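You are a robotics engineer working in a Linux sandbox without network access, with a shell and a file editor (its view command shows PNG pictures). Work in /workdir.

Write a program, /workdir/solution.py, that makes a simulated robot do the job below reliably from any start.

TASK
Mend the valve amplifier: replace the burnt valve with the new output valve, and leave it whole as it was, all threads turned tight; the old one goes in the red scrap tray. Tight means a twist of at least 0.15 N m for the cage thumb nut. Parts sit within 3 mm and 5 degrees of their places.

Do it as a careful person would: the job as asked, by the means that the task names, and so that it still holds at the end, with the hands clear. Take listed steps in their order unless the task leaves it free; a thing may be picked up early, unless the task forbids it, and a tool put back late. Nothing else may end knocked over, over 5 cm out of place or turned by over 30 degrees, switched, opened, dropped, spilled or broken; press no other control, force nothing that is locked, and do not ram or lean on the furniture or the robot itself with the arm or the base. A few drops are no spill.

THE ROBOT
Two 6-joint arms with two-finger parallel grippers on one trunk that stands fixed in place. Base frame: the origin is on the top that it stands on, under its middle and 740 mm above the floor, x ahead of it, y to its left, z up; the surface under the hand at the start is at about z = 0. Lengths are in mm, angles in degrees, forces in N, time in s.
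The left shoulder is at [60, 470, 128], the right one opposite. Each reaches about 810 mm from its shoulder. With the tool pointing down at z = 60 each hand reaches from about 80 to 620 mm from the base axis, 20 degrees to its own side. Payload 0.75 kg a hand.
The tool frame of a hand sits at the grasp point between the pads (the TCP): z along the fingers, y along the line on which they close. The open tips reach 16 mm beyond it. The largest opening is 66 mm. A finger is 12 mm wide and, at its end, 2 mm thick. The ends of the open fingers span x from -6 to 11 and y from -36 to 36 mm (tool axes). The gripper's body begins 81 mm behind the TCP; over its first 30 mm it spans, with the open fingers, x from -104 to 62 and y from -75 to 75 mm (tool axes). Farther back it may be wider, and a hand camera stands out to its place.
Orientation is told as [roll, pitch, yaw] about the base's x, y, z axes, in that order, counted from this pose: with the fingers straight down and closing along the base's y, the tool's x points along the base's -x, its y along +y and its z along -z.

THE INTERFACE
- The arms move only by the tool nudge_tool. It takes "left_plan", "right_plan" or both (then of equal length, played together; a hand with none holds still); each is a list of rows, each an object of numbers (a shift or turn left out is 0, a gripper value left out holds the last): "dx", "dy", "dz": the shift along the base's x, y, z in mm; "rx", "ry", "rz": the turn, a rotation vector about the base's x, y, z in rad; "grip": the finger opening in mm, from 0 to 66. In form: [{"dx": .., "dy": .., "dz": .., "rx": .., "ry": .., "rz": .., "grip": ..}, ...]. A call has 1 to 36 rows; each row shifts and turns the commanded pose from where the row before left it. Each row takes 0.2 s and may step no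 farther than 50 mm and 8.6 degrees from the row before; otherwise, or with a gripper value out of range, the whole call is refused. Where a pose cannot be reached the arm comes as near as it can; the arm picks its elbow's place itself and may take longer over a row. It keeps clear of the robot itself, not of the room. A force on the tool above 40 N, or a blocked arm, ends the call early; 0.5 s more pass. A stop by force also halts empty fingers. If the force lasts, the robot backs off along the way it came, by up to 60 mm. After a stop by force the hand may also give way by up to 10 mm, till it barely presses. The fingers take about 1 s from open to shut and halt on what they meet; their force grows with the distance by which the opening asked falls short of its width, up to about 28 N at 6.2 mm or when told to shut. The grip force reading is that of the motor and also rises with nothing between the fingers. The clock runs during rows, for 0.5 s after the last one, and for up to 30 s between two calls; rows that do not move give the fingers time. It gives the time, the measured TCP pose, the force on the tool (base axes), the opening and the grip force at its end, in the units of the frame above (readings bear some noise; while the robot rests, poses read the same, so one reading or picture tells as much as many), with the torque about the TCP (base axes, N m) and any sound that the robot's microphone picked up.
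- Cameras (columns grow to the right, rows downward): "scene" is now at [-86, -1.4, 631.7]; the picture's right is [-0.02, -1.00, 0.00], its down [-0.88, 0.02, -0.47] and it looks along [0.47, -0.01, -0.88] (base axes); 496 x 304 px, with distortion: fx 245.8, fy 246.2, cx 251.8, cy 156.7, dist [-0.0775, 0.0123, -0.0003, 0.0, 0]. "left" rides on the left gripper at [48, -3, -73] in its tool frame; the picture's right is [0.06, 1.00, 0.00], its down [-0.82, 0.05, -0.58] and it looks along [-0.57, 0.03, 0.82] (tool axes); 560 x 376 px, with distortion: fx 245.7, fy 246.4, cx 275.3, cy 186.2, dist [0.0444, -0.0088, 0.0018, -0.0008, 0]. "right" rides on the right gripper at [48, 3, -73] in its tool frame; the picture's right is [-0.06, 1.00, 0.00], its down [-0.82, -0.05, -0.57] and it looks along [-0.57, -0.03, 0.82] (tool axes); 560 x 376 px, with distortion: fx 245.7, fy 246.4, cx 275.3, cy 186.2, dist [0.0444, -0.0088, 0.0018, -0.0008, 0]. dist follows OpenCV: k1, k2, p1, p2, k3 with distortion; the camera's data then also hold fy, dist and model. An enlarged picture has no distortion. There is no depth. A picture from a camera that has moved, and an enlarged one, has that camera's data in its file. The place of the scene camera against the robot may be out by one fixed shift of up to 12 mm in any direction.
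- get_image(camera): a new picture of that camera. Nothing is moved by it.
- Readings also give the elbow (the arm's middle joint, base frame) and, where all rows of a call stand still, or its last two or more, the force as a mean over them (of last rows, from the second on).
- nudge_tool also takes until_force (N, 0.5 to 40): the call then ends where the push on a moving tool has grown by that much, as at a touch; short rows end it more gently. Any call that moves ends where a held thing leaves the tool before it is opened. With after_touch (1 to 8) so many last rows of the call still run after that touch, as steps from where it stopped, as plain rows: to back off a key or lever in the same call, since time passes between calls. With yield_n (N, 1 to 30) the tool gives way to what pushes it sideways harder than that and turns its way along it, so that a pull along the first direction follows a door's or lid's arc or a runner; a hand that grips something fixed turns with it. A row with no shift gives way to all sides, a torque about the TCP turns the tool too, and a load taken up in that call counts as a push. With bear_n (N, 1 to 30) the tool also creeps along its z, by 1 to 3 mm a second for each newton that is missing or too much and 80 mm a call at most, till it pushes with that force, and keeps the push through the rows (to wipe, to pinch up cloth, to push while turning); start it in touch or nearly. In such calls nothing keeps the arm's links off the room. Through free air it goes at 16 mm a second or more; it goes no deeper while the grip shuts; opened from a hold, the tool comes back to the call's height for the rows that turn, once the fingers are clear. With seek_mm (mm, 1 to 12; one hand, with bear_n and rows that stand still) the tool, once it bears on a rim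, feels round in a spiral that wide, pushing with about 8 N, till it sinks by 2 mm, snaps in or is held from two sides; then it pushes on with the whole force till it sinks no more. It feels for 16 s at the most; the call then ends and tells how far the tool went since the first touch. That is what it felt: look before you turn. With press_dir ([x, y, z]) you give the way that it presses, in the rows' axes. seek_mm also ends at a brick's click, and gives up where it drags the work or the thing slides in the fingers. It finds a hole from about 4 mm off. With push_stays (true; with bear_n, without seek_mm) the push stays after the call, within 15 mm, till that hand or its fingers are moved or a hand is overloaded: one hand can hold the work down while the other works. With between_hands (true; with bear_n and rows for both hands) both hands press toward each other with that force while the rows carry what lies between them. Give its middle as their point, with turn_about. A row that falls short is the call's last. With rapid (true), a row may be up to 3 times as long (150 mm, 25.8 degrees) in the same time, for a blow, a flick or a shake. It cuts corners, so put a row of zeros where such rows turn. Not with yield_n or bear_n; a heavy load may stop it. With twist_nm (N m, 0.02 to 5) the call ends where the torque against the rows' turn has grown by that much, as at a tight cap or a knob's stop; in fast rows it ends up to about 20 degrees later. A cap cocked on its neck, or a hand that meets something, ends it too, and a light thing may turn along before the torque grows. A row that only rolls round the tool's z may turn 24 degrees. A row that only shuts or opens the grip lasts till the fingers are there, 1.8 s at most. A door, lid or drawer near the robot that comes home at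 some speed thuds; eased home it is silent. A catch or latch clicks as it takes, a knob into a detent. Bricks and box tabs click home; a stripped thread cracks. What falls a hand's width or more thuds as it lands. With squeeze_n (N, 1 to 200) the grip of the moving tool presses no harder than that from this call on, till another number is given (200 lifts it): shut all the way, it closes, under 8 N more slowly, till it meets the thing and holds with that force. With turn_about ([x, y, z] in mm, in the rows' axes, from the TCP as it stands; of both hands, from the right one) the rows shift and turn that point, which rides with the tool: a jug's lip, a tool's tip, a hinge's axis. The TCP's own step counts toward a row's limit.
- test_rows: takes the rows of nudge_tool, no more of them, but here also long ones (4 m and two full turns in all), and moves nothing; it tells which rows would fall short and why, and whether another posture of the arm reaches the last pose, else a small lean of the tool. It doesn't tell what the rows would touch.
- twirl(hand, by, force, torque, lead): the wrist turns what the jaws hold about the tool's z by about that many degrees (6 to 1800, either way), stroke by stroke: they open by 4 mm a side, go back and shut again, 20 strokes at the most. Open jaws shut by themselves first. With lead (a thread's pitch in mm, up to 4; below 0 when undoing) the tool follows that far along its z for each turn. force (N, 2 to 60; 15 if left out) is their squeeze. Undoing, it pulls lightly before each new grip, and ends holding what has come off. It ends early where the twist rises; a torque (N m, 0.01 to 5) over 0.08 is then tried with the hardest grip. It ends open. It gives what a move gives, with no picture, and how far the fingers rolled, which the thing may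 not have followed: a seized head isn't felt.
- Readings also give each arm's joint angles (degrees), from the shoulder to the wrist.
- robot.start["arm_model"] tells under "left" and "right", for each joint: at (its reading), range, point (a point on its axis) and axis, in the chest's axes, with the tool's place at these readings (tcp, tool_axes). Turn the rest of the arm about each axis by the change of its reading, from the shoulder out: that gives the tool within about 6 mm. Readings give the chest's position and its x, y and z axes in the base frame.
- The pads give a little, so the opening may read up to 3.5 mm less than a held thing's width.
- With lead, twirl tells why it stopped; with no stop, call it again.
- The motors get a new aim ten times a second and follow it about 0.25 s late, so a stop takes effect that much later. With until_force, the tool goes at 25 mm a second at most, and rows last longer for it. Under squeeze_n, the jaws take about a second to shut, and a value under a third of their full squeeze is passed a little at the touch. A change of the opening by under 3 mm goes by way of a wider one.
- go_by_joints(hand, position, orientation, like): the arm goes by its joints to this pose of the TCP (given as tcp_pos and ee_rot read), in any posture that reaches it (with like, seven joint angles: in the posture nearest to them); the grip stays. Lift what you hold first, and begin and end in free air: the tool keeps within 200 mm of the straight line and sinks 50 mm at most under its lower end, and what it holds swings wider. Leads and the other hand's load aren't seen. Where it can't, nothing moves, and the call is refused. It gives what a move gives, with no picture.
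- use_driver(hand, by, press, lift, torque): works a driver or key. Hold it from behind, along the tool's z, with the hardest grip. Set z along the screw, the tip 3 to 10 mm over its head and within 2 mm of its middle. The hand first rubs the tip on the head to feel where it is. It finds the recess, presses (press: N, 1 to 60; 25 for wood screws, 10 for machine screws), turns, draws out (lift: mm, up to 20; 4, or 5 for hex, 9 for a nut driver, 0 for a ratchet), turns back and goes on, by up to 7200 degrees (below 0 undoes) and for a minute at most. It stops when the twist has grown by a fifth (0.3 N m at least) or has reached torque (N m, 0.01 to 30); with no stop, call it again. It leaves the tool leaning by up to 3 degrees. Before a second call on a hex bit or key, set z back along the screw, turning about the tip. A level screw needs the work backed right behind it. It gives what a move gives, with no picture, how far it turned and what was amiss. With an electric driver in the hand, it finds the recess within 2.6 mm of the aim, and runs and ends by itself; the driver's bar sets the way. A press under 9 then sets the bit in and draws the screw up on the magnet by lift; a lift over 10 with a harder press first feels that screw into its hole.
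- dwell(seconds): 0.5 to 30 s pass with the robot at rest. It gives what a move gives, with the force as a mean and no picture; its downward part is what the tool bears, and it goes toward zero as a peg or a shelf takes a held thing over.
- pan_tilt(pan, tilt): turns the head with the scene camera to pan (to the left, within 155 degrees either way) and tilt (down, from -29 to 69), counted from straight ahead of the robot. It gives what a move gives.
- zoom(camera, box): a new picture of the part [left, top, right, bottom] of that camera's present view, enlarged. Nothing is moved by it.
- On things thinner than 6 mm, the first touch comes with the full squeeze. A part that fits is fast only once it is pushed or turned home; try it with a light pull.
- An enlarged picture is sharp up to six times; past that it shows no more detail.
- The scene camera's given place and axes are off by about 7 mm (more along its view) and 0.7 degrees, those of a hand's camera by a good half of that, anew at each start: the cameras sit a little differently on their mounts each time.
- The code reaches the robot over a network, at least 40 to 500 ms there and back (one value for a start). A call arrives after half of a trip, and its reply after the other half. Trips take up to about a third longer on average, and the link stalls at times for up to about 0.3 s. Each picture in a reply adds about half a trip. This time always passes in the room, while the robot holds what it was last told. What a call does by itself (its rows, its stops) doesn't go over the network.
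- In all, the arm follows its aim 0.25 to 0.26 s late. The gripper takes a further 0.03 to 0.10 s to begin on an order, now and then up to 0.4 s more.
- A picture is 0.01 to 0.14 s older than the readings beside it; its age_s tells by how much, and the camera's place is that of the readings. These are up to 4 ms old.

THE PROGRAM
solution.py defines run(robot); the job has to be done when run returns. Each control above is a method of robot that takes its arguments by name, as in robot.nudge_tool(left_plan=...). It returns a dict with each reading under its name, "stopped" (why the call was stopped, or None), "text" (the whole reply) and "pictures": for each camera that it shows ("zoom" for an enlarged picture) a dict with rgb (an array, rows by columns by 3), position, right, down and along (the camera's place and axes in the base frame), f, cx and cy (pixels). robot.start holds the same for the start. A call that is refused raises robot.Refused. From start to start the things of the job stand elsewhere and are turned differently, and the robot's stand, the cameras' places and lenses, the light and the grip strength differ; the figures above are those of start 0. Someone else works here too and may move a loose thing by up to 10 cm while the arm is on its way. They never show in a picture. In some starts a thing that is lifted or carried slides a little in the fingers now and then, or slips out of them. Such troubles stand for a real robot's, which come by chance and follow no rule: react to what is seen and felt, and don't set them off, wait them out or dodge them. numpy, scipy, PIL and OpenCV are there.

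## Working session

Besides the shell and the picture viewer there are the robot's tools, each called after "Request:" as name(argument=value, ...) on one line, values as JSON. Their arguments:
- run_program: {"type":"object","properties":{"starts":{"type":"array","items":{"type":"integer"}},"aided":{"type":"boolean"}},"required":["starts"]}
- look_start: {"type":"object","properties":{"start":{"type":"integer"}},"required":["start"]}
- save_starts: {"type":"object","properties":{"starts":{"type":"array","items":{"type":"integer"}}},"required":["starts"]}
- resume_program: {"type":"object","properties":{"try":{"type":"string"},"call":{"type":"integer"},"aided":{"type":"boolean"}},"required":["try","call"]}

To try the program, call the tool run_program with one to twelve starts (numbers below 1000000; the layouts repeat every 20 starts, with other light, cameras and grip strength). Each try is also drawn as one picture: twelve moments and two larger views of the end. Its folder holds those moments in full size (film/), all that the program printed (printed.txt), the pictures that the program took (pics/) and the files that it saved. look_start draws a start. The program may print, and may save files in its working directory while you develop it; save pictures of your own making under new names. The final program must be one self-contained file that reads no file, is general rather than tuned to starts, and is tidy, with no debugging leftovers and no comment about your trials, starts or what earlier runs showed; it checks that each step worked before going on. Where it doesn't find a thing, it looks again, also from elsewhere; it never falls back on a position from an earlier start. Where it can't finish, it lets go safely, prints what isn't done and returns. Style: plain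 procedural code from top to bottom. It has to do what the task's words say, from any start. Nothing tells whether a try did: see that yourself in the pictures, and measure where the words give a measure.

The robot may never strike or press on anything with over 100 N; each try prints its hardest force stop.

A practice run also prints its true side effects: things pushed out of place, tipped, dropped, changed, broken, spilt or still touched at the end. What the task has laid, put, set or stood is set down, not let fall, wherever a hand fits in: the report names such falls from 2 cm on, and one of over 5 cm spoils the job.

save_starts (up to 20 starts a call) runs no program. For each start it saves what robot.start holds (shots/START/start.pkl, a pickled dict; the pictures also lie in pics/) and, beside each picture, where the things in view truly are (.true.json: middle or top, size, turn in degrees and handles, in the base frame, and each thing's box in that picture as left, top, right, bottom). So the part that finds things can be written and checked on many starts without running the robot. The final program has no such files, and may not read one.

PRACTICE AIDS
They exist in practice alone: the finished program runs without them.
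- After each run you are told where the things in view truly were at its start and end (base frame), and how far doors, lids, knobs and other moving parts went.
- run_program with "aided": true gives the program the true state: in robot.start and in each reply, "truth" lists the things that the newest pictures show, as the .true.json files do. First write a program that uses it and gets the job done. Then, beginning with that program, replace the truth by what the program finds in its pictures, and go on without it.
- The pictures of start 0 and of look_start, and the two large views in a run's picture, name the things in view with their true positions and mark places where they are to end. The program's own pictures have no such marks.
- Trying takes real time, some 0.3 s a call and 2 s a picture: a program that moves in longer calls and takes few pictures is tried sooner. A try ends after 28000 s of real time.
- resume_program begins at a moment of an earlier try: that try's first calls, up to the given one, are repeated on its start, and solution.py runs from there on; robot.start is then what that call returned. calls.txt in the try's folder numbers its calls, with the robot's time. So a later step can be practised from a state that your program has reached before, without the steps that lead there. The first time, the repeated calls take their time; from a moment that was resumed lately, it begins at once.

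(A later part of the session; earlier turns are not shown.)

Request:
run_program(starts=[18,3,25,47], aided=true)

```text
start 18: the program ran to its end; ended at 131 s after 104 calls; force stops 0; side effects: none; picture: runs/017_start18/film.png
truly, at the start (base frame, mm): valve cage middle [252.0, 100.0, 104.0], turned -90.0 degrees; output valve middle [252.0, 154.0, 100.0], turned -90.0 degrees; output valve middle [106.0, -61.0, 15.0], turned -172.0 degrees; rectifier valve middle [252.0, 46.0, 100.0], turned -90.0 degrees; cage thumb nut middle [252.0, 222.0, 68.0], turned -90.0 degrees; cage thumb nut middle [252.0, -22.0, 68.0], turned -90.0 degrees; burnt valve middle [252.0, 100.0, 100.0], turned -90.0 degrees; red scrap tray top [345.0, -175.0, 4.0], turned -90.0 degrees; amplifier chassis middle [293.0, 100.0, 62.0], turned -90.0 degrees; leaflet middle [540.0, 152.0, 133.0], turned -81.0 degrees; valve holder middle [143.0, -224.0, 10.0], turned 10.0 degrees; scrap tray middle [345.0, -175.0, 17.0], turned -90.0 degrees
truly, at the end (base frame, mm): valve cage middle [252.0, 100.0, 104.0], turned -90.0 degrees; output valve middle [252.0, 154.0, 100.0], turned -90.0 degrees; output valve middle [106.0, -61.0, 15.0], turned -172.0 degrees; rectifier valve middle [252.0, 46.0, 100.0], turned -90.0 degrees; cage thumb nut middle [252.0, 222.0, 68.0], turned -90.0 degrees; cage thumb nut middle [252.0, -22.0, 68.0], turned -90.0 degrees; burnt valve middle [252.0, 100.0, 100.0], turned -90.0 degrees; red scrap tray top [345.0, -175.0, 4.0], turned -90.0 degrees; valve holder middle [143.0, -224.0, 10.0], turned 10.0 degrees; scrap tray middle [345.0, -175.0, 17.0], turned -90.0 degrees; amplifier chassis middle [293.0, 100.0, 62.0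], turned -90.0 degrees; leaflet middle [540.0, 152.0, 133.0], turned -81.0 degrees

start 3: the program ran to its end; ended at 131 s after 104 calls; force stops 0; side effects: none; picture: runs/017_start3/film.png
truly, at the start (base frame, mm): valve cage middle [252.0, 50.0, 104.0], turned -90.0 degrees; output valve middle [252.0, 104.0, 100.0], turned -90.0 degrees; output valve middle [114.0, 8.0, 43.0], turned 144.0 degrees; rectifier valve middle [252.0, -4.0, 100.0], turned -90.0 degrees; cage thumb nut middle [252.0, 172.0, 68.0], turned -90.0 degrees; cage thumb nut middle [252.0, -72.0, 68.0], turned -90.0 degrees; burnt valve middle [252.0, 50.0, 100.0], turned -90.0 degrees; red scrap tray top [345.0, -225.0, 4.0], turned -90.0 degrees; amplifier chassis middle [293.0, 50.0, 62.0], turned -90.0 degrees; scrap tray middle [345.0, -225.0, 17.0], turned -90.0 degrees; leaflet middle [532.0, -54.0, 133.0], turned -89.0 degrees; valve holder middle [235.0, -270.0, 10.0], turned 0.0 degrees
truly, at the end (base frame, mm): valve cage middle [252.0, 50.0, 104.0], turned -90.0 degrees; output valve middle [252.0, 104.0, 100.0], turned -90.0 degrees; output valve middle [114.0, 8.0, 43.0], turned 144.0 degrees; rectifier valve middle [252.0, -4.0, 100.0], turned -90.0 degrees; cage thumb nut middle [252.0, 172.0, 68.0], turned -90.0 degrees; cage thumb nut middle [252.0, -72.0, 68.0], turned -90.0 degrees; burnt valve middle [252.0, 50.0, 100.0], turned -90.0 degrees; red scrap tray top [345.0, -225.0, 4.0], turned -90.0 degrees; valve holder middle [235.0, -270.0, 10.0], turned 0.0 degrees; scrap tray middle [345.0, -225.0, 17.0], turned -90.0 degrees; amplifier chassis middle [293.0, 50.0, 62.0], turned -90.0 degrees; leaflet middle [532.0, -54.0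, 133.0], turned -89.0 degrees

start 25: the program ran to its end; ended at 132 s after 104 calls; force stops 0; side effects: none; picture: runs/017_start25/film.png
truly, at the start (base frame, mm): valve cage middle [252.0, 50.0, 104.0], turned -90.0 degrees; output valve middle [252.0, 104.0, 100.0], turned -90.0 degrees; output valve middle [92.0, -113.0, 43.0], turned 174.0 degrees; rectifier valve middle [252.0, -4.0, 100.0], turned -90.0 degrees; cage thumb nut middle [252.0, 172.0, 68.0], turned -90.0 degrees; cage thumb nut middle [252.0, -72.0, 68.0], turned -90.0 degrees; burnt valve middle [252.0, 50.0, 100.0], turned -90.0 degrees; red scrap tray top [345.0, -225.0, 4.0], turned -90.0 degrees; amplifier chassis middle [293.0, 50.0, 62.0], turned -90.0 degrees; scrap tray middle [345.0, -225.0, 17.0], turned -90.0 degrees; valve holder middle [235.0, -270.0, 10.0], turned 0.0 degrees; leaflet middle [588.0, 145.0, 133.0], turned -85.0 degrees
truly, at the end (base frame, mm): valve cage middle [252.0, 50.0, 104.0], turned -90.0 degrees; output valve middle [252.0, 104.0, 100.0], turned -90.0 degrees; output valve middle [92.0, -113.0, 43.0], turned 174.0 degrees; rectifier valve middle [252.0, -4.0, 100.0], turned -90.0 degrees; cage thumb nut middle [252.0, 172.0, 68.0], turned -90.0 degrees; cage thumb nut middle [252.0, -72.0, 68.0], turned -90.0 degrees; burnt valve middle [252.0, 50.0, 100.0], turned -90.0 degrees; red scrap tray top [345.0, -225.0, 4.0], turned -90.0 degrees; valve holder middle [235.0, -270.0, 10.0], turned 0.0 degrees; scrap tray middle [345.0, -225.0, 17.0], turned -90.0 degrees; amplifier chassis middle [293.0, 50.0, 62.0], turned -90.0 degrees; leaflet middle [588.0, 145.0, 133.0], turned -85.0 degrees

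start 47: the program ran to its end; ended at 143 s after 104 calls; force stops 0; side effects: none; picture: runs/017_start47/film.png
truly, at the start (base frame, mm): valve cage middle [152.0, 0.0, 104.0], turned -90.0 degrees; output valve middle [152.0, 54.0, 100.0], turned -90.0 degrees; output valve middle [41.0, -135.0, 43.0], turned 90.0 degrees; rectifier valve middle [152.0, -54.0, 100.0], turned -90.0 degrees; cage thumb nut middle [152.0, 122.0, 68.0], turned -90.0 degrees; cage thumb nut middle [152.0, -122.0, 68.0], turned -90.0 degrees; burnt valve middle [152.0, 0.0, 100.0], turned -90.0 degrees; red scrap tray top [245.0, -275.0, 4.0], turned -90.0 degrees; scrap tray middle [245.0, -275.0, 17.0], turned -90.0 degrees; valve holder middle [135.0, -320.0, 10.0], turned 0.0 degrees; amplifier chassis middle [193.0, 0.0, 62.0], turned -90.0 degrees; leaflet middle [454.0, 48.0, 133.0], turned -77.0 degrees
truly, at the end (base frame, mm): valve cage middle [152.0, 0.0, 104.0], turned -90.0 degrees; output valve middle [152.0, 54.0, 100.0], turned -90.0 degrees; output valve middle [41.0, -135.0, 43.0], turned 90.0 degrees; rectifier valve middle [152.0, -54.0, 100.0], turned -90.0 degrees; cage thumb nut middle [152.0, 122.0, 68.0], turned -90.0 degrees; cage thumb nut middle [152.0, -122.0, 68.0], turned -90.0 degrees; burnt valve middle [152.0, 0.0, 100.0], turned -90.0 degrees; red scrap tray top [245.0, -275.0, 4.0], turned -90.0 degrees; scrap tray middle [245.0, -275.0, 17.0], turned -90.0 degrees; valve holder middle [135.0, -320.0, 10.0], turned 0.0 degrees; amplifier chassis middle [193.0, 0.0, 62.0], turned -90.0 degrees; leaflet middle [454.0, 48.0, 133.0], turned -77.0 degrees
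```

```bash
cd /workdir; ls runs | tail -4; cat runs/017*/dbg.txt | cut -c1-200 | head -20
```

```text
017_start18
017_start25
017_start3
017_start47cat: 'runs/017*/dbg.txt': No such file or directory
```

```bash
cd /workdir && ls && ls dev runs && cat dev/p1_base.py
```

```text
dev
mk.py
mont.py
pics
runs
shots
solution.py
start0
dev:
ba0.py
ba1.py
core.py
core_v1.py
dbg.py
e1.py
e10.py
e11.py
e12.py
e2.py
e3.py
e4.py
e5.py
e6.py
e7.py
e8.py
e9.py
fin.pkl
fin1.py
fin2.pkl
fin2.py
fr1.py
kin1.py
lib0.py
p1_base.py
p2_arm.py
p3_move.py
res1.pkl
res2.pkl
t1.py
trk.py
vt.py

runs:
002_start1
003_start16
004_start0
005_start0
005_start8
006_start28
006_start7
006_start9
007_start0
008_start0
009_start0
010_start0
011_start0
012_start0
013_start0
014_start0
015_start0
016_start0
017_start18
017_start25
017_start3
017_start47
import cv2
import numpy as np
from scipy.spatial.transform import Rotation as Rot

S = {}                                   # everything that is learnt during one run
SIDE = {'left': 1, 'right': -1}
DEG = np.pi / 180
UP = np.array([0., 0., 1.])
FINGERS_DOWN = np.diag([-1., 1., -1.])
JOINTS = [0, 1, 3, 4, 5, 6]


class GiveUp(Exception):
    """A step could not be done."""


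# ---------------------------------------------------------------- frames

def frame(p=(0, 0, 0), R=np.eye(3)):
    T = np.eye(4)
    T[:3, :3], T[:3, 3] = R, p
    return T


def turn(v):
    return Rot.from_rotvec(np.array(v, float)).as_matrix()


def inv(T):
    return frame(-T[:3, :3].T @ T[:3, 3], T[:3, :3].T)


def put(T, P):
    return np.asarray(P, float) @ T[:3, :3].T + T[:3, 3]


def shifted(T, x, pivot=None):
    """T shifted by x[:3] and turned by the rotation vector x[3:] about the pivot."""
    pivot = T[:3, 3] if pivot is None else pivot
    R = turn(x[3:])
    return frame(pivot + R @ (T[:3, 3] - pivot) + x[:3], R @ T[:3, :3])


def between(A, B):
    """The shift and the turn that take A to B."""
    return np.r_[B[:3, 3] - A[:3, 3], Rot.from_matrix(B[:3, :3] @ A[:3, :3].T).as_rotvec()]


def raised(T, dz):
    return frame(T[:3, 3] + dz * UP, T[:3, :3])


def upright(p, yaw):
    """Tool pose with the fingers straight down."""
    return frame(p, turn(UP * yaw * DEG) @ FINGERS_DOWN)


def wrap(angle):
    return (angle + 180) % 360 - 180


def yaw_of(T):
    """Turn of a thing, or of a tool that points down, about the vertical."""
    return np.degrees(np.arctan2(-T[0, 1], T[1, 1]))


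def spread(mm, degrees):
    return np.diag(np.r_[np.ones(3) * mm, np.ones(3) * np.multiply(degrees, DEG)] ** 2)


# ---------------------------------------------------------------- pictures

def make_view(picture):
    R = Rot.from_matrix(np.array([picture['right'], picture['down'], picture['along']], float).T).as_matrix()
    rgb = np.ascontiguousarray(picture['rgb'])
    return dict(T=frame(picture['position'], R), f=np.array([picture['f'], picture.get('fy', picture['f'])]),
                c=np.array([picture['cx'], picture['cy']]), dist=np.array(picture.get('dist', np.zeros(5)), float),
                rgb=rgb, im=16 * np.sqrt(cv2.GaussianBlur(rgb.astype(np.float32), (0, 0), 0.6) + 4),
                hidden=np.zeros(rgb.shape[:2], bool))


def project(view, P):
    q = (np.asarray(P, float) - view['T'][:3, 3]) @ view['T'][:3, :3]
    depth = np.maximum(q[..., 2], 0.45 * np.hypot(q[..., 0], q[..., 1]) + 1e-6)
    x, y = q[..., 0] / depth, q[..., 1] / depth
    k1, k2, p1, p2, k3 = view['dist']
    r = x * x + y * y
    g = 1 + r * (k1 + r * (k2 + r * k3))
    return np.stack([x * g + 2 * p1 * x * y + p2 * (r + 2 * x * x),
                     y * g + p1 * (r + 2 * y * y) + 2 * p2 * x * y], -1) * view['f'] + view['c']


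def rays(view, uv):
    K = np.array([[view['f'][0], 0, view['c'][0]], [0, view['f'][1], view['c'][1]], [0, 0, 1]])
    n = cv2.undistortPoints(np.asarray(uv, float).reshape(-1, 1, 2), K, view['dist']).reshape(-1, 2)
    return np.c_[n, np.ones(len(n))] @ view['T'][:3, :3].T


def at_height(view, uv, z):
    eye, d = view['T'][:3, 3], rays(view, uv)
    return eye + d * ((z - eye[2]) / d[:, 2])[:, None]


def sample(image, uv):
    uv = np.asarray(uv, np.float32)
    flat = uv.reshape(-1, uv.shape[-2], 2)
    out = cv2.remap(image, flat[..., 0], flat[..., 1], cv2.INTER_LINEAR, borderMode=cv2.BORDER_REPLICATE)
    return out.reshape(uv.shape[:-1] + image.shape[2:])


def in_sight(view, uv, margin=3):
    h, w = view['hidden'].shape
    u, v = uv[..., 0], uv[..., 1]
    inside = (u > margin) & (u < w - 1 - margin) & (v > margin) & (v < h - 1 - margin)
    return inside & ~view['hidden'][np.clip(v, 0, h - 1).astype(int), np.clip(u, 0, w - 1).astype(int)]


def hide(view, P, margin=4):
    """Leaves out of the view what lies behind the hull of the points P."""
    mask = np.zeros(view['hidden'].shape, np.uint8)
    cv2.fillConvexPoly(mask, cv2.convexHull(np.round(project(view, P)).astype(np.int32)), 1)
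    view['hidden'] = view['hidden'] | (cv2.dilate(mask, np.ones((2 * margin + 1,) * 2)) > 0)


# ---------------------------------------------------------------- shapes: rows of edge points and their directions

def line(a, b, n):
    a, b = np.array(a, float), np.array(b, float)
    t = (np.arange(n) + 0.5) / n
    return np.c_[a + t[:, None] * (b - a), np.tile((b - a) / np.linalg.norm(b - a), (n, 1))]


def ring(centre, r, n, start=0., sweep=360.):
    a = (start + sweep * (np.arange(n) + 0.5) / n) * DEG
    return np.c_[centre[0] + r * np.cos(a), centre[1] + r * np.sin(a), np.full(n, float(centre[2])),
                 -np.sin(a), np.cos(a), np.zeros(n)]


def oblong(x0, x1, y0, y1, z, nx, ny, cut=2):
    return ([line((x, y0 + cut, z), (x, y1 - cut, z), ny) for x in (x0, x1)]
            + [line((x0 + cut, y, z), (x1 - cut, y, z), nx) for y in (y0, y1)])


def corners(box):
    return np.array([[x, y, z] for x in box[0:2] for y in box[2:4] for z in box[4:6]], float)


def unblocked(E, eye, boxes):
    """The edge points that no box (x0, x1, y0, y1, z0, z1) hides from the eye."""
    boxes = np.array(boxes, float)[:, None]
    d = eye - E[:, :3]
    d = np.where(np.abs(d) < 1e-6, 1e-6, d)
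    a, b = (boxes[..., 0::2] + 1.2 - E[:, :3]) / d, (boxes[..., 1::2] - 1.2 - E[:, :3]) / d
    near, far = np.minimum(a, b).max(-1), np.maximum(a, b).min(-1)
    return E[~((near < far) & (far > 0) & (near < 1)).any(0)]


STUD_Y = 122.
DECK = 56.
CAGE_BOX = (-27, 27, -80, 80, DECK, 152)
TRANSFORMERS = ((84.45, 114.5, 46.3, 130., DECK, 123.), (84.35, 114.3, -51., 14.8, DECK, 111.))
AMP_BOXES = ((-36, 132, -150, 150, 3, 55), (70, 129, 56, 119, DECK, 114), (72, 125, -43, 6, DECK, 104),
             (88, 112, -97, -73, DECK, 110), (92, 108, -135, -119, DECK, 101)) + TRANSFORMERS


def cage_edges():
    E = oblong(-27.1, 27.1, -80.1, 80.1, 152, 12, 36, 5) + oblong(-27.1, 27.1, -80.1, 80.1, 137.1, 8, 24, 5)
    for s in (1, -1):
        E += [line((x, s * 84, 56.6), (x, s * 131, 56.6), 12) for x in (-13.25, 13.25)]
        E.append(line((-9, s * 136.3, 56.6), (9, s * 136.3, 56.6), 6))
    return E


def amp_shape(eye):
    """The amplifier, with the parts that are on it now; the origin is on the table under the middle socket."""
    E = oblong(-35.8, 132.5, -150, 150, 55.2, 40, 70) + oblong(-35.8, 132.5, -150, 150, 3.4, 20, 35)
    E += [ring((x, y, DECK), 3.45, 12) for x in (-27.45, 124.15) for y in (-141.25, 141.25)]
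    for x0, x1, y0, y1, _, top in TRANSFORMERS:
        E += oblong(x0, x1, y0, y1, top, 7, 18)
        E += [line((x, y, 60), (x, y, top - 2), 10) for x in (x0, x1) for y in (y0, y1)]
    E += [ring((100.3, -84.3, 111.8), 14.6, 24), ring((100.6, -127.3, 102.4), 10.3, 16)]
    boxes = list(AMP_BOXES)
    if S['cage_on']:
        E += cage_edges()
        boxes.append(CAGE_BOX)
    else:
        boxes += [(-15, 15, y - 15, y + 15, DECK, 143) for y in S['valves_in']]
    for s in S['nuts_on']:
        E.append(ring((0, s * STUD_Y, 76.3), 11.9, 32))
        boxes.append((-11, 11, s * STUD_Y - 11, s * STUD_Y + 11, 66, 76))
    return unblocked(np.vstack(E), eye, boxes)


def finger_shape(gap):
    E = []
    for s in (1, -1):
        E += [line((7.7, s * (gap / 2 + .1), 16), (0.1, s * gap / 2, 15.45), 10),
              line((-0.88, s * (gap / 2 - .05), 15.4), (-22.93, s * (gap / 2 + 6.08), -45), 40)[1:],
              line((8.63, s * (gap / 2 + 1.93), 16), (15.96, s * (gap / 2 + 17.22), -20), 30)[1:]]
    return np.vstack(E)


FINGER_HULL = np.array([[9, 0, 16], [-1, 0, 16], [9, 2, 16], [-28, 7.6, -60], [16, 17.2, -20], [22, 45, -45],
                        [0, 45, -62], [0, 7.6, -62]])


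# ---------------------------------------------------------------- fitting shapes to pictures

def picture_edges(view, T, E):
    uv = project(view, put(T, E[:, :3]))
    t = project(view, put(T, E[:, :3] + 0.5 * E[:, 3:])) - uv
    return uv, t / (np.linalg.norm(t, axis=1)[:, None] + 1e-9)


def nearest_edges(view, T, shape, reach):
    """For each edge point of the shape: the edge next to it in the picture, its normal, and a weight."""
    E = shape(put(inv(T), view['T'][:3, 3]))
    uv, t = picture_edges(view, T, E)
    ok = in_sight(view, uv)
    E, uv, t = E[ok], uv[ok], t[ok]
    n = np.c_[-t[:, 1], t[:, 0]]
    if not len(E):
        return E[:, :3], uv, n, np.zeros(0)
    s = np.arange(-reach - 1.5, reach + 1.51, 0.5)
    profile = sum(sample(view['im'], (uv + k * t)[:, None] + s[None, :, None] * n[:, None]) for k in (-1, 0, 1)) / 3
    g, s = np.linalg.norm(profile[:, 4:] - profile[:, :-4], axis=2) / 2, s[2:-2]
    peak = (g[:, 1:-1] >= g[:, :-2]) & (g[:, 1:-1] > g[:, 2:])
    merit = peak * np.sqrt(g[:, 1:-1]) * np.exp(-0.5 * (s[1:-1] / (0.7 * reach)) ** 2)
    i, k = merit.argmax(1) + 1, np.arange(len(E))
    before, best, after = g[k, i - 1], g[k, i], g[k, i + 1]
    offset = np.clip(s[i] + 0.25 * (before - after) / np.minimum(before - 2 * best + after, -1e-6), -reach, reach)
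    return E[:, :3], uv + offset[:, None] * n, n, np.clip((best - 2) / 8, 0, 1) * (merit.max(1) > 0)


def fit(views, shape, T0, cov, pivot=None, reaches=(8, 5, 3, 2, 2), x=np.zeros(6)):
    """Pose of a shape from its edges in the views, with T0 and cov as what was known before.
    Gives the pose, its step x from T0, the share of edges that match, and the information of the pictures."""
    L = np.linalg.cholesky(cov + spread(1e-4, 1e-4))
    z = np.linalg.solve(L, x)
    for reach in reaches:
        found = [(view,) + nearest_edges(view, shifted(T0, L @ z, pivot), shape, reach) for view in views]
        weight = np.concatenate([f[4] for f in found])
        if len(weight) < 12:
            return dict(T=T0, x=np.zeros(6), score=0., count=0, info=np.zeros((6, 6)))

        def misses(step):
            T = shifted(T0, step, pivot)
            return np.concatenate([((project(v, put(T, P)) - uv) * n).sum(1) for v, P, uv, n, _ in found])

        for _ in range(3):
            r = misses(L @ z)
            J = np.stack([(misses(L @ z + e * h) - r) / h for e, h in zip(np.eye(6), [.01] * 3 + [1e-4] * 3)], 1)
            W = weight / (1 + (r / (0.25 * reach)) ** 2) ** 2 / 2
            info = J.T @ (J * W[:, None])
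            z = z - np.linalg.solve(L.T @ info @ L + np.eye(6), L.T @ J.T @ (W * r) + z)
    match = weight * np.exp(-misses(L @ z) ** 2)
    return dict(T=shifted(T0, L @ z, pivot), x=L @ z, score=match.mean(), count=len(weight), info=info)


def edge_maps(view, blur):
    """For twelve directions: how much of an edge of that direction lies near each pixel."""
    im = cv2.GaussianBlur(view['im'], (0, 0), 0.8)
    gx, gy = cv2.Sobel(im, -1, 1, 0) / 8, cv2.Sobel(im, -1, 0, 1) / 8
    maps = []
    for a in np.arange(12) * np.pi / 12:
        along = np.linalg.norm(gx * np.cos(a) + gy * np.sin(a), axis=2)
        across = np.linalg.norm(gy * np.cos(a) - gx * np.sin(a), axis=2)
        m = np.clip((across - 2 * along - 1) / 5, 0, 1).astype(np.float32)
        m[view['hidden']] = 0.1
        m = cv2.GaussianBlur(cv2.dilate(m, np.ones((3, 3))), (0, 0), blur)
        maps.append(m - 0.5 * cv2.GaussianBlur(m, (0, 0), 12))
    return np.pad(np.array(maps), ((0, 0), (1, 1), (1, 1)))


def best_steps(view, shape, T0, steps, pivot, apart, n, blur=1.5):
    """The n steps from T0, a way apart from each other, at which the shape lies best on the picture's edges."""
    maps = edge_maps(view, blur)
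    E = shape(put(inv(T0), view['T'][:3, 3]))
    E = E[::max(1, len(E) // 200)]
    P, D = put(T0, E[:, :3]) - pivot, E[:, 3:] @ T0[:3, :3].T
    merit = []
    for part in np.array_split(steps, len(steps) // 1500 + 1):
        R = Rot.from_rotvec(part[:, 3:]).as_matrix().transpose(0, 2, 1)
        Q = P @ R + pivot + part[:, None, :3]
        uv = project(view, Q)
        t = project(view, Q + 0.5 * D @ R) - uv
        way = np.round(np.arctan2(t[..., 1], t[..., 0]) * 12 / np.pi).astype(int) % 12
        merit.append(maps[way, np.clip(uv[..., 1] + 1.5, 0, maps.shape[1] - 1).astype(int),
                          np.clip(uv[..., 0] + 1.5, 0, maps.shape[2] - 1).astype(int)].sum(1))
    merit, best = np.concatenate(merit), []
    for _ in range(n):
        best.append(steps[merit.argmax()])
        merit[np.linalg.norm((steps - best[-1]) / apart, axis=1) < 1] = -np.inf
    return best


def lattice(*axes):
    return np.stack(np.meshgrid(*[np.atleast_1d(a) for a in axes], indexing='ij'), -1).reshape(-1, len(axes)) * 1.


def span(half, step):
    return np.arange(-half, half + step / 2, step)
```

```bash
cd /workdir && cat dev/p2_arm.py dev/p3_move.py dev/dbg.py mk.py dev/e12.py
```

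```text
# ---------------------------------------------------------------- the arms, and where their hands truly are

# The errors of an arm: joint offsets, the shift and turn of its foot and of its tool, and what is left locally.
ERROR_SIZES = np.r_[np.array([1.5, 1.5, 1.5, 3.5, 3, 3]) * DEG, [10] * 3, [1 * DEG] * 3, [1] * 3, [.3 * DEG] * 3,
                    [1] * 3, [.25 * DEG] * 3]
POSE_WEIGHTS = np.array([1, 1, 1, 150, 150, 150])


def chain(hand, q):
    """For rows of joint angles (rad): the axes and points of the six joints, and the tool's pose as it is read."""
    arm, q = S[hand]['model'], np.atleast_2d(q)
    T, axes, points = np.tile(np.eye(4), (len(q), 1, 1)), [], []
    for axis, point, angle in zip(arm['axis'], arm['point'], (q - arm['at']).T):
        axes.append(T[:, :3, :3] @ axis)
        points.append(T[:, :3, :3] @ point + T[:, :3, 3])
        K, joint = np.cross(np.eye(3), axis), np.tile(np.eye(4), (len(q), 1, 1))
        joint[:, :3, :3] += np.sin(angle)[:, None, None] * K + (1 - np.cos(angle))[:, None, None] * (K @ K)
        joint[:, :3, 3] = point - joint[:, :3, :3] @ point
        T = T @ joint
    return np.stack(axes, 1), np.stack(points, 1), T @ arm['tool']


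def reading(hand, q):
    return chain(hand, q)[2][0]


def true_chain(hand, q):
    """The same as chain, with the arm's errors as they are known, in the amplifier's frame."""
    errors = S[hand]['errors']
    axes, points, T = chain(hand, q + errors[:6])
    foot = shifted(np.eye(4), errors[6:12], S[hand]['model']['point'][0])
    T = foot @ T @ frame(errors[12:15], turn(errors[15:18]))
    T[:, :3, 3] += errors[18:21]
    T[:, :3, :3] = turn(errors[21:24]) @ T[:, :3, :3]
    foot = inv(S['amp']) @ foot
    return axes @ foot[:3, :3].T, put(foot, points), inv(S['amp']) @ T


def tool(hand):
    """The best guess at the true pose of the tool, in the amplifier's frame."""
    return true_chain(hand, S[hand]['q'])[2][0]


def solve(hand, T, q, model=true_chain):
    """The joint angles near q at which the tool is at T, or None."""
    for _ in range(40):
        axes, points, now = (part[0] for part in model(hand, q))
        miss = between(now, T) * POSE_WEIGHTS
        if np.linalg.norm(miss) < 0.02:
            return q
        J = np.vstack([np.cross(axes, now[:3, 3] - points).T, axes.T]) * POSE_WEIGHTS[:, None]
        q = q + np.linalg.solve(J.T @ J + 20 * np.eye(6), J.T @ miss) / max(1, np.linalg.norm(miss) / 80)
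    return None


def note_reading(hand, T):
    rough = np.array(S['now'][hand + '_joint angles'])[JOINTS] * DEG
    q = solve(hand, T, rough, chain)
    S[hand]['q'] = rough if q is None or np.abs(q - rough).max() > 0.1 else q


def call(name, **arguments):
    reply = getattr(S['robot'], name)(**arguments)
    if 'left_tcp_pos' in reply:
        before, S['now'] = S.get('now'), reply
        for hand in SIDE:
            if not before or any(before[hand + key] != reply[hand + key] for key in ('_tcp_pos', '_ee_rot')):
                R = Rot.from_euler('xyz', reply[hand + '_ee_rot'], degrees=True).as_matrix() @ FINGERS_DOWN
                note_reading(hand, frame(reply[hand + '_tcp_pos'] + S[hand]['bias'], R))
    return reply


def gap(hand):
    return S['now'][hand + '_finger_gap']


def nominal_mount(hand):
    s = SIDE[hand]
    axes = [[0.0599 * s, 0.9982, 0], [-0.8168, 0.049 * s, -0.575], [-0.574, 0.0344 * s, 0.8182]]
    return frame((47.7, -2.9 * s, -73.9), Rot.from_matrix(np.array(axes).T).as_matrix())


def look(hand, box=None):
    """A picture of a hand's camera, placed in the tool's frame."""
    H = S[hand]
    reply = call('zoom', camera=hand, box=[float(b) for b in box]) if box else call('get_image', camera=hand)
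    view = make_view(reply['pictures']['zoom' if box else hand])
    read = view['T'] @ inv(nominal_mount(hand))
    note_reading(hand, read)
    H['bias'] = H['bias'] + 0.4 * np.clip(read[:3, 3] - S['now'][hand + '_tcp_pos'] - H['bias'], -1, 1)
    view['T'] = H['mount']
    if not box:
        H['lens'] = {key: view[key] for key in ('f', 'c', 'dist')}
    for s in (1, -1):
        hide(view, (FINGER_HULL + [0, gap(hand) / 2, 0]) * [1, s, 1])
    return view


def placed(view, T):
    return dict(view, T=T @ view['T'])


def calibrate_camera(hand):
    """Finds the camera's place on the hand from the outline of the open fingers."""
    view = look(hand)
    view['hidden'][:] = False
    E, mount = finger_shape(gap(hand)), nominal_mount(hand)
    fits = [fit([dict(view, T=mount)], lambda eye: E, np.eye(4), spread(4, .3), mount[:3, 3], (10, 6, 3, 2, 2), x)
            for x in lattice(span(5, 5), span(5, 5), (-3, 3), 0, 0, 0)]
    best = max(fits, key=lambda f: f['score'])
    S[hand]['mount'] = inv(best['T']) @ mount
    dbg('mount', hand, best['score'], best['x'][:3], best['x'][3:] / DEG)
    return best['score'] > 0.6


def error_effects(hand):
    """How each error of the arm shifts and turns its tool, in the amplifier's frame."""
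    axes, points, T = (part[0] for part in true_chain(hand, S[hand]['q']))
    tcp, base = T[:3, 3], np.kron(np.eye(2), S['amp'][:3, :3].T)
    lever = np.block([[np.eye(3), np.cross(np.eye(3), tcp - points[0]).T], [np.zeros((3, 3)), np.eye(3)]])
    return np.hstack([np.vstack([np.cross(axes, tcp - points).T, axes.T]), lever @ base,
                      np.kron(np.eye(2), T[:3, :3]), base])


def take_bearing(hand, views, wide=False):
    """Learns the arm's errors from the amplifier's edges in pictures of its camera. Tells whether they matched."""
    H = S[hand]
    way = between(H['last_bearing'], reading(hand, H['q']))
    keep = np.exp(-0.002 - np.linalg.norm(way[:3]) / 150 - np.linalg.norm(way[3:]) / 2)
    fade = np.r_[np.ones(18), np.full(6, keep)]
    H['errors'], H['last_bearing'] = H['errors'] * fade, reading(hand, H['q'])
    H['cov'] = H['cov'] * np.outer(fade, fade) + np.diag((1 - fade ** 2) * ERROR_SIZES ** 2)
    J = error_effects(hand)
    T, cov = tool(hand), J @ H['cov'] @ J.T
    views, tcp, eye = [placed(v, T) for v in views], T[:3, 3], put(T, H['mount'][:3, 3])
    if wide:
        turns = span(8, 1) * DEG
        starts = []
        for offset in ((0, 0, 0), (9, 9, 0), (9, -9, 0), (-9, 9, 0), (-9, -9, 0)):
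            steps = best_steps(views[0], amp_shape, frame(offset), lattice(0, 0, 0, turns, turns, turns), eye, .045, 2)
            starts += [between(frame(tcp), shifted(frame(tcp + offset), x, eye)) for x in steps]
        best = max((fit(views, amp_shape, np.eye(4), cov, tcp, x=x) for x in starts), key=lambda f: f['score'])
    else:
        best = max((fit(views, amp_shape, np.eye(4), cov, tcp, reaches) for reaches in ((3, 2, 2), (8, 5, 3, 2, 2))),
                   key=lambda f: f['score'])
    good = best['score'] > 0.5 and best['count'] > 40
    if good:
        gain = H['cov'] @ J.T @ np.linalg.inv(cov)
        for _ in range(2):
            H['errors'] = H['errors'] + gain @ between(tool(hand), inv(best['T']) @ T)
        H['cov'] = H['cov'] - gain @ (cov - np.linalg.inv(np.linalg.inv(cov) + best['info'])) @ gain.T
    dbg_fit('bearing ' + hand, views, amp_shape, best)
    return good


def begin(robot):
    S.clear()
    S.update(robot=robot, amp=np.eye(4), cage_on=True, nuts_on={1, -1}, valves_in={-54, 0, 54})
    chest = np.array(robot.start['chest position'])
    for hand in SIDE:
        told = robot.start['arm_model'][hand]
        axis = np.array(told['axis'])[JOINTS]
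        model = dict(axis=axis / np.linalg.norm(axis, axis=1)[:, None], point=np.array(told['point'])[JOINTS] + chest,
                     at=np.array(told['at'])[JOINTS] * DEG, range=np.array(told['range'])[JOINTS] * DEG,
                     tool=frame(told['tcp'] + chest, Rot.from_matrix(np.array(told['tool_axes']).T).as_matrix()))
        S[hand] = dict(model=model, errors=np.zeros(24), cov=np.diag(ERROR_SIZES ** 2), mount=nominal_mount(hand),
                       bias=np.zeros(3), last_bearing=np.eye(4))
    call('dwell', seconds=0.5)


def row(step, grip=None):
    values = dict(zip(('dx', 'dy', 'dz', 'rx', 'ry', 'rz'), map(float, step)))
    return values if grip is None else dict(values, grip=float(grip))

# ---- development helpers
import pickle, os
np.set_printoptions(precision=2,suppress=True,linewidth=220)
POSES={}; LOG=[]; OUT=[]; NCALL=[0]
def dbg(*a):
    OUT.append(f'[{NCALL[0]}] '+' '.join(f'{x:.2f}' if isinstance(x,(float,np.floating)) else str(x) for x in a))
    open('dbg.txt','a').write(OUT[-1]+'\n')
def overlay(view,T,shape,s=1):
    o=cv2.resize(np.ascontiguousarray(view['rgb'][:,:,::-1]),None,fx=s,fy=s,interpolation=cv2.INTER_CUBIC)
    hid=cv2.resize(view['hidden'].astype(np.uint8),None,fx=s,fy=s,interpolation=cv2.INTER_NEAREST)
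    o[cv2.morphologyEx(hid,cv2.MORPH_GRADIENT,np.ones((2,2)))>0]=(255,0,255)
    if shape:
        E=shape(put(inv(T),view['T'][:3,3])); uv=project(view,put(T,E[:,:3]))
        for u in uv[in_sight(view,uv)]:
            x,y=((u+.5)*s).astype(int); o[max(y-1,0):y+1,max(x-1,0):x+1]=(0,255,0)
    return o
def dbg_fit(tag,views,shape,f):
    dbg(tag,'score',f['score'],'n',f['count'],'x',f['x'][:3],f['x'][3:]/DEG)
    for i,v in enumerate(views): cv2.imwrite(f"f{NCALL[0]:04d}_{tag.replace(' ','_')}{i}.jpg",overlay(v,f['T'],shape))
def extra(r):
    return ' / '.join(l for l in r['text'].split('\n') if not l.startswith(('left_','right_','chest','head pan','time:','taken')) and 'joints allow' not in l and 'stops so far' not in l and 'f, cx and cy' not in l)
_call=call
def call(name,**a):
    keep_state(); r=_call(name,**a); NCALL[0]+=1
    LOG.append((name,a,r))
    if r['pictures']: POSES[NCALL[0]]={h:tool(h) for h in SIDE}
    e=extra(r)
    if e or r['stopped']: dbg('   >>',name,e,'| STOPPED',r['stopped'])
    return r
def pose_str(T):
    R=T[:3,:3]@FINGERS_DOWN if T[2,2]<0 else T[:3,:3]
    y=yaw_of(T); tilt=Rot.from_matrix(R@turn(-UP*y*DEG)).as_rotvec()/DEG
    return f'{T[:3,3]} tilt {tilt[:2]} yaw {y:.1f}'
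def show(h,tag=''):
    r=S['now']; dbg(tag,h,'t',r['time'],pose_str(tool(h)),'F',r[h+'_force'],'T',r[h+'_ft_torque'],'gap',gap(h),'gf',r[h+'_grip_force'],'q6',r[h+'_joint angles'][6])
def truth(name):
    for n,a,r in LOG[::-1]+[(0,0,S['robot'].start)]:
        t=[x for x in r.get('truth',[]) if x['name']==name and 'centre' in x]
        if t: return t
STATES={}
def keep_state():
    STATES[NCALL[0]]=pickle.dumps({k:(v if k!='now' else {a:b for a,b in v.items() if a not in('pictures','truth')}) for k,v in S.items() if k!='robot'})
def restore(robot,n,blob):
    import base64
    S.clear(); S.update(pickle.loads(base64.b64decode(blob))); S['robot']=robot; NCALL[0]=n
    for h in SIDE: S[h].setdefault('bias',np.array([.6,.5,0]))
def dump():
    keep_state(); pickle.dump(STATES,open('states.pkl','wb'))
    pickle.dump(LOG,open('log.pkl','wb')); pickle.dump(POSES,open('poses.pkl','wb'))
def scene_zoom(p,half=42):
    v=make_view(call('get_image',camera='scene')['pictures']['scene']); u=project(v,put(S['amp'],p))
    return call('zoom',camera='scene',box=[float(b) for b in (u[0]-half,u[1]-half*.613,u[0]+half,u[1]+half*.613)])

def zoom_at(h,P,half):
    v=placed(dict(S[h]['lens'],T=S[h]['mount']),tool(h)); u=project(v,P)
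    return look(h,(u[0]-half,u[1]-half*.67,u[0]+half,u[1]+half*.67))
def tr(name): 
    t=truth(name) or []
    return [(x['centre'],x['yaw'],x['tilt']) for x in t]
RESUME=None
def devrun(robot,body):
    if RESUME: restore(robot,*RESUME)
    else: begin(robot)
    try: body()
    finally: dump()
#!/usr/bin/env python3
"""mk.py script [try call]: builds a development solution.py"""
import sys,pickle,base64,os,glob
parts=[open(f).read() for f in sorted(glob.glob('dev/p[0-9]_*.py'))+['dev/dbg.py']]
parts.append(open(sys.argv[1]).read())
if len(sys.argv)>2:
    d='runs/'+sys.argv[2]; n=int(sys.argv[3])
    blob=pickle.load(open(d+'/states.pkl','rb'))[n]
    parts.append(f'RESUME=({n},{base64.b64encode(blob)!r})\n')
parts.append('def run(robot):\n    devrun(robot,body)\n')
open('solution.py','w').write('\n'.join(parts))
compile(open('solution.py').read(),'solution.py','exec')
def body():
    rng=np.random.default_rng(1); REC=[]
    aim={}; Q0={h:S[h]['q'] for h in SIDE}
    for h,s in SIDE.items():
        P=[230,190*s,230]; q=solve(h,upright(P,0),S[h]['q'],chain)
        like=np.insert(q/DEG,2,0).tolist()
        r=call('go_by_joints',hand=h,position=P,orientation=[0,0,0],like=like); aim[h]=q
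        REC.append((h,'gbj',q,S[h]['q']))
    def goto(qs,n,tail,tag):
        plans={}
        for h in SIDE:
            path=chain(h,aim[h]+np.linspace(0,1,n+1)[:,None]*(qs[h]-aim[h]))[2]
            plans[h+'_plan']=[row(between(a,b)) for a,b in zip(path,path[1:])]+[row(np.zeros(6))]*tail; aim[h]=qs[h]
        r=call('nudge_tool',**plans)
        for h in SIDE: REC.append((h,tag,aim[h],S[h]['q'],r[h+'_force'],r[h+'_ft_torque'],r['time']))
    v=make_view(call('get_image',camera='scene')['pictures']['scene'])
    nv=[t for t in truth('output valve') if t['centre'][2]<60][0]
    scene_zoom(nv['centre']); scene_zoom(truth('valve holder')[0]['centre'],50)
    for P,yaw in (([230,190,230],-90),([230,130,215],90),([250,330,120],0)):
        qs={h:solve(h,upright([P[0],P[1]*s+(0 if P[1]>300 else 30),P[2]],yaw*s*(1 if P[1]!=130 else .01)),aim[h],chain) for h,s in SIDE.items()}
        goto(qs,16,1,'far')
        for i in range(30):
            size=[0.3,0.6,1.2,2.0,3.0][i%5]
            goto({h:qs[h]+rng.uniform(-1,1,6)*size*DEG*[.6,1,1,1,1,1] for h in SIDE},[1,2,4][i%3],i%2,f'r{size}')
            if i==15: goto(dict(aim),1,8,'rest')
    pickle.dump((REC,{h:S[h]['model'] for h in SIDE}),open('rec.pkl','wb'))
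```

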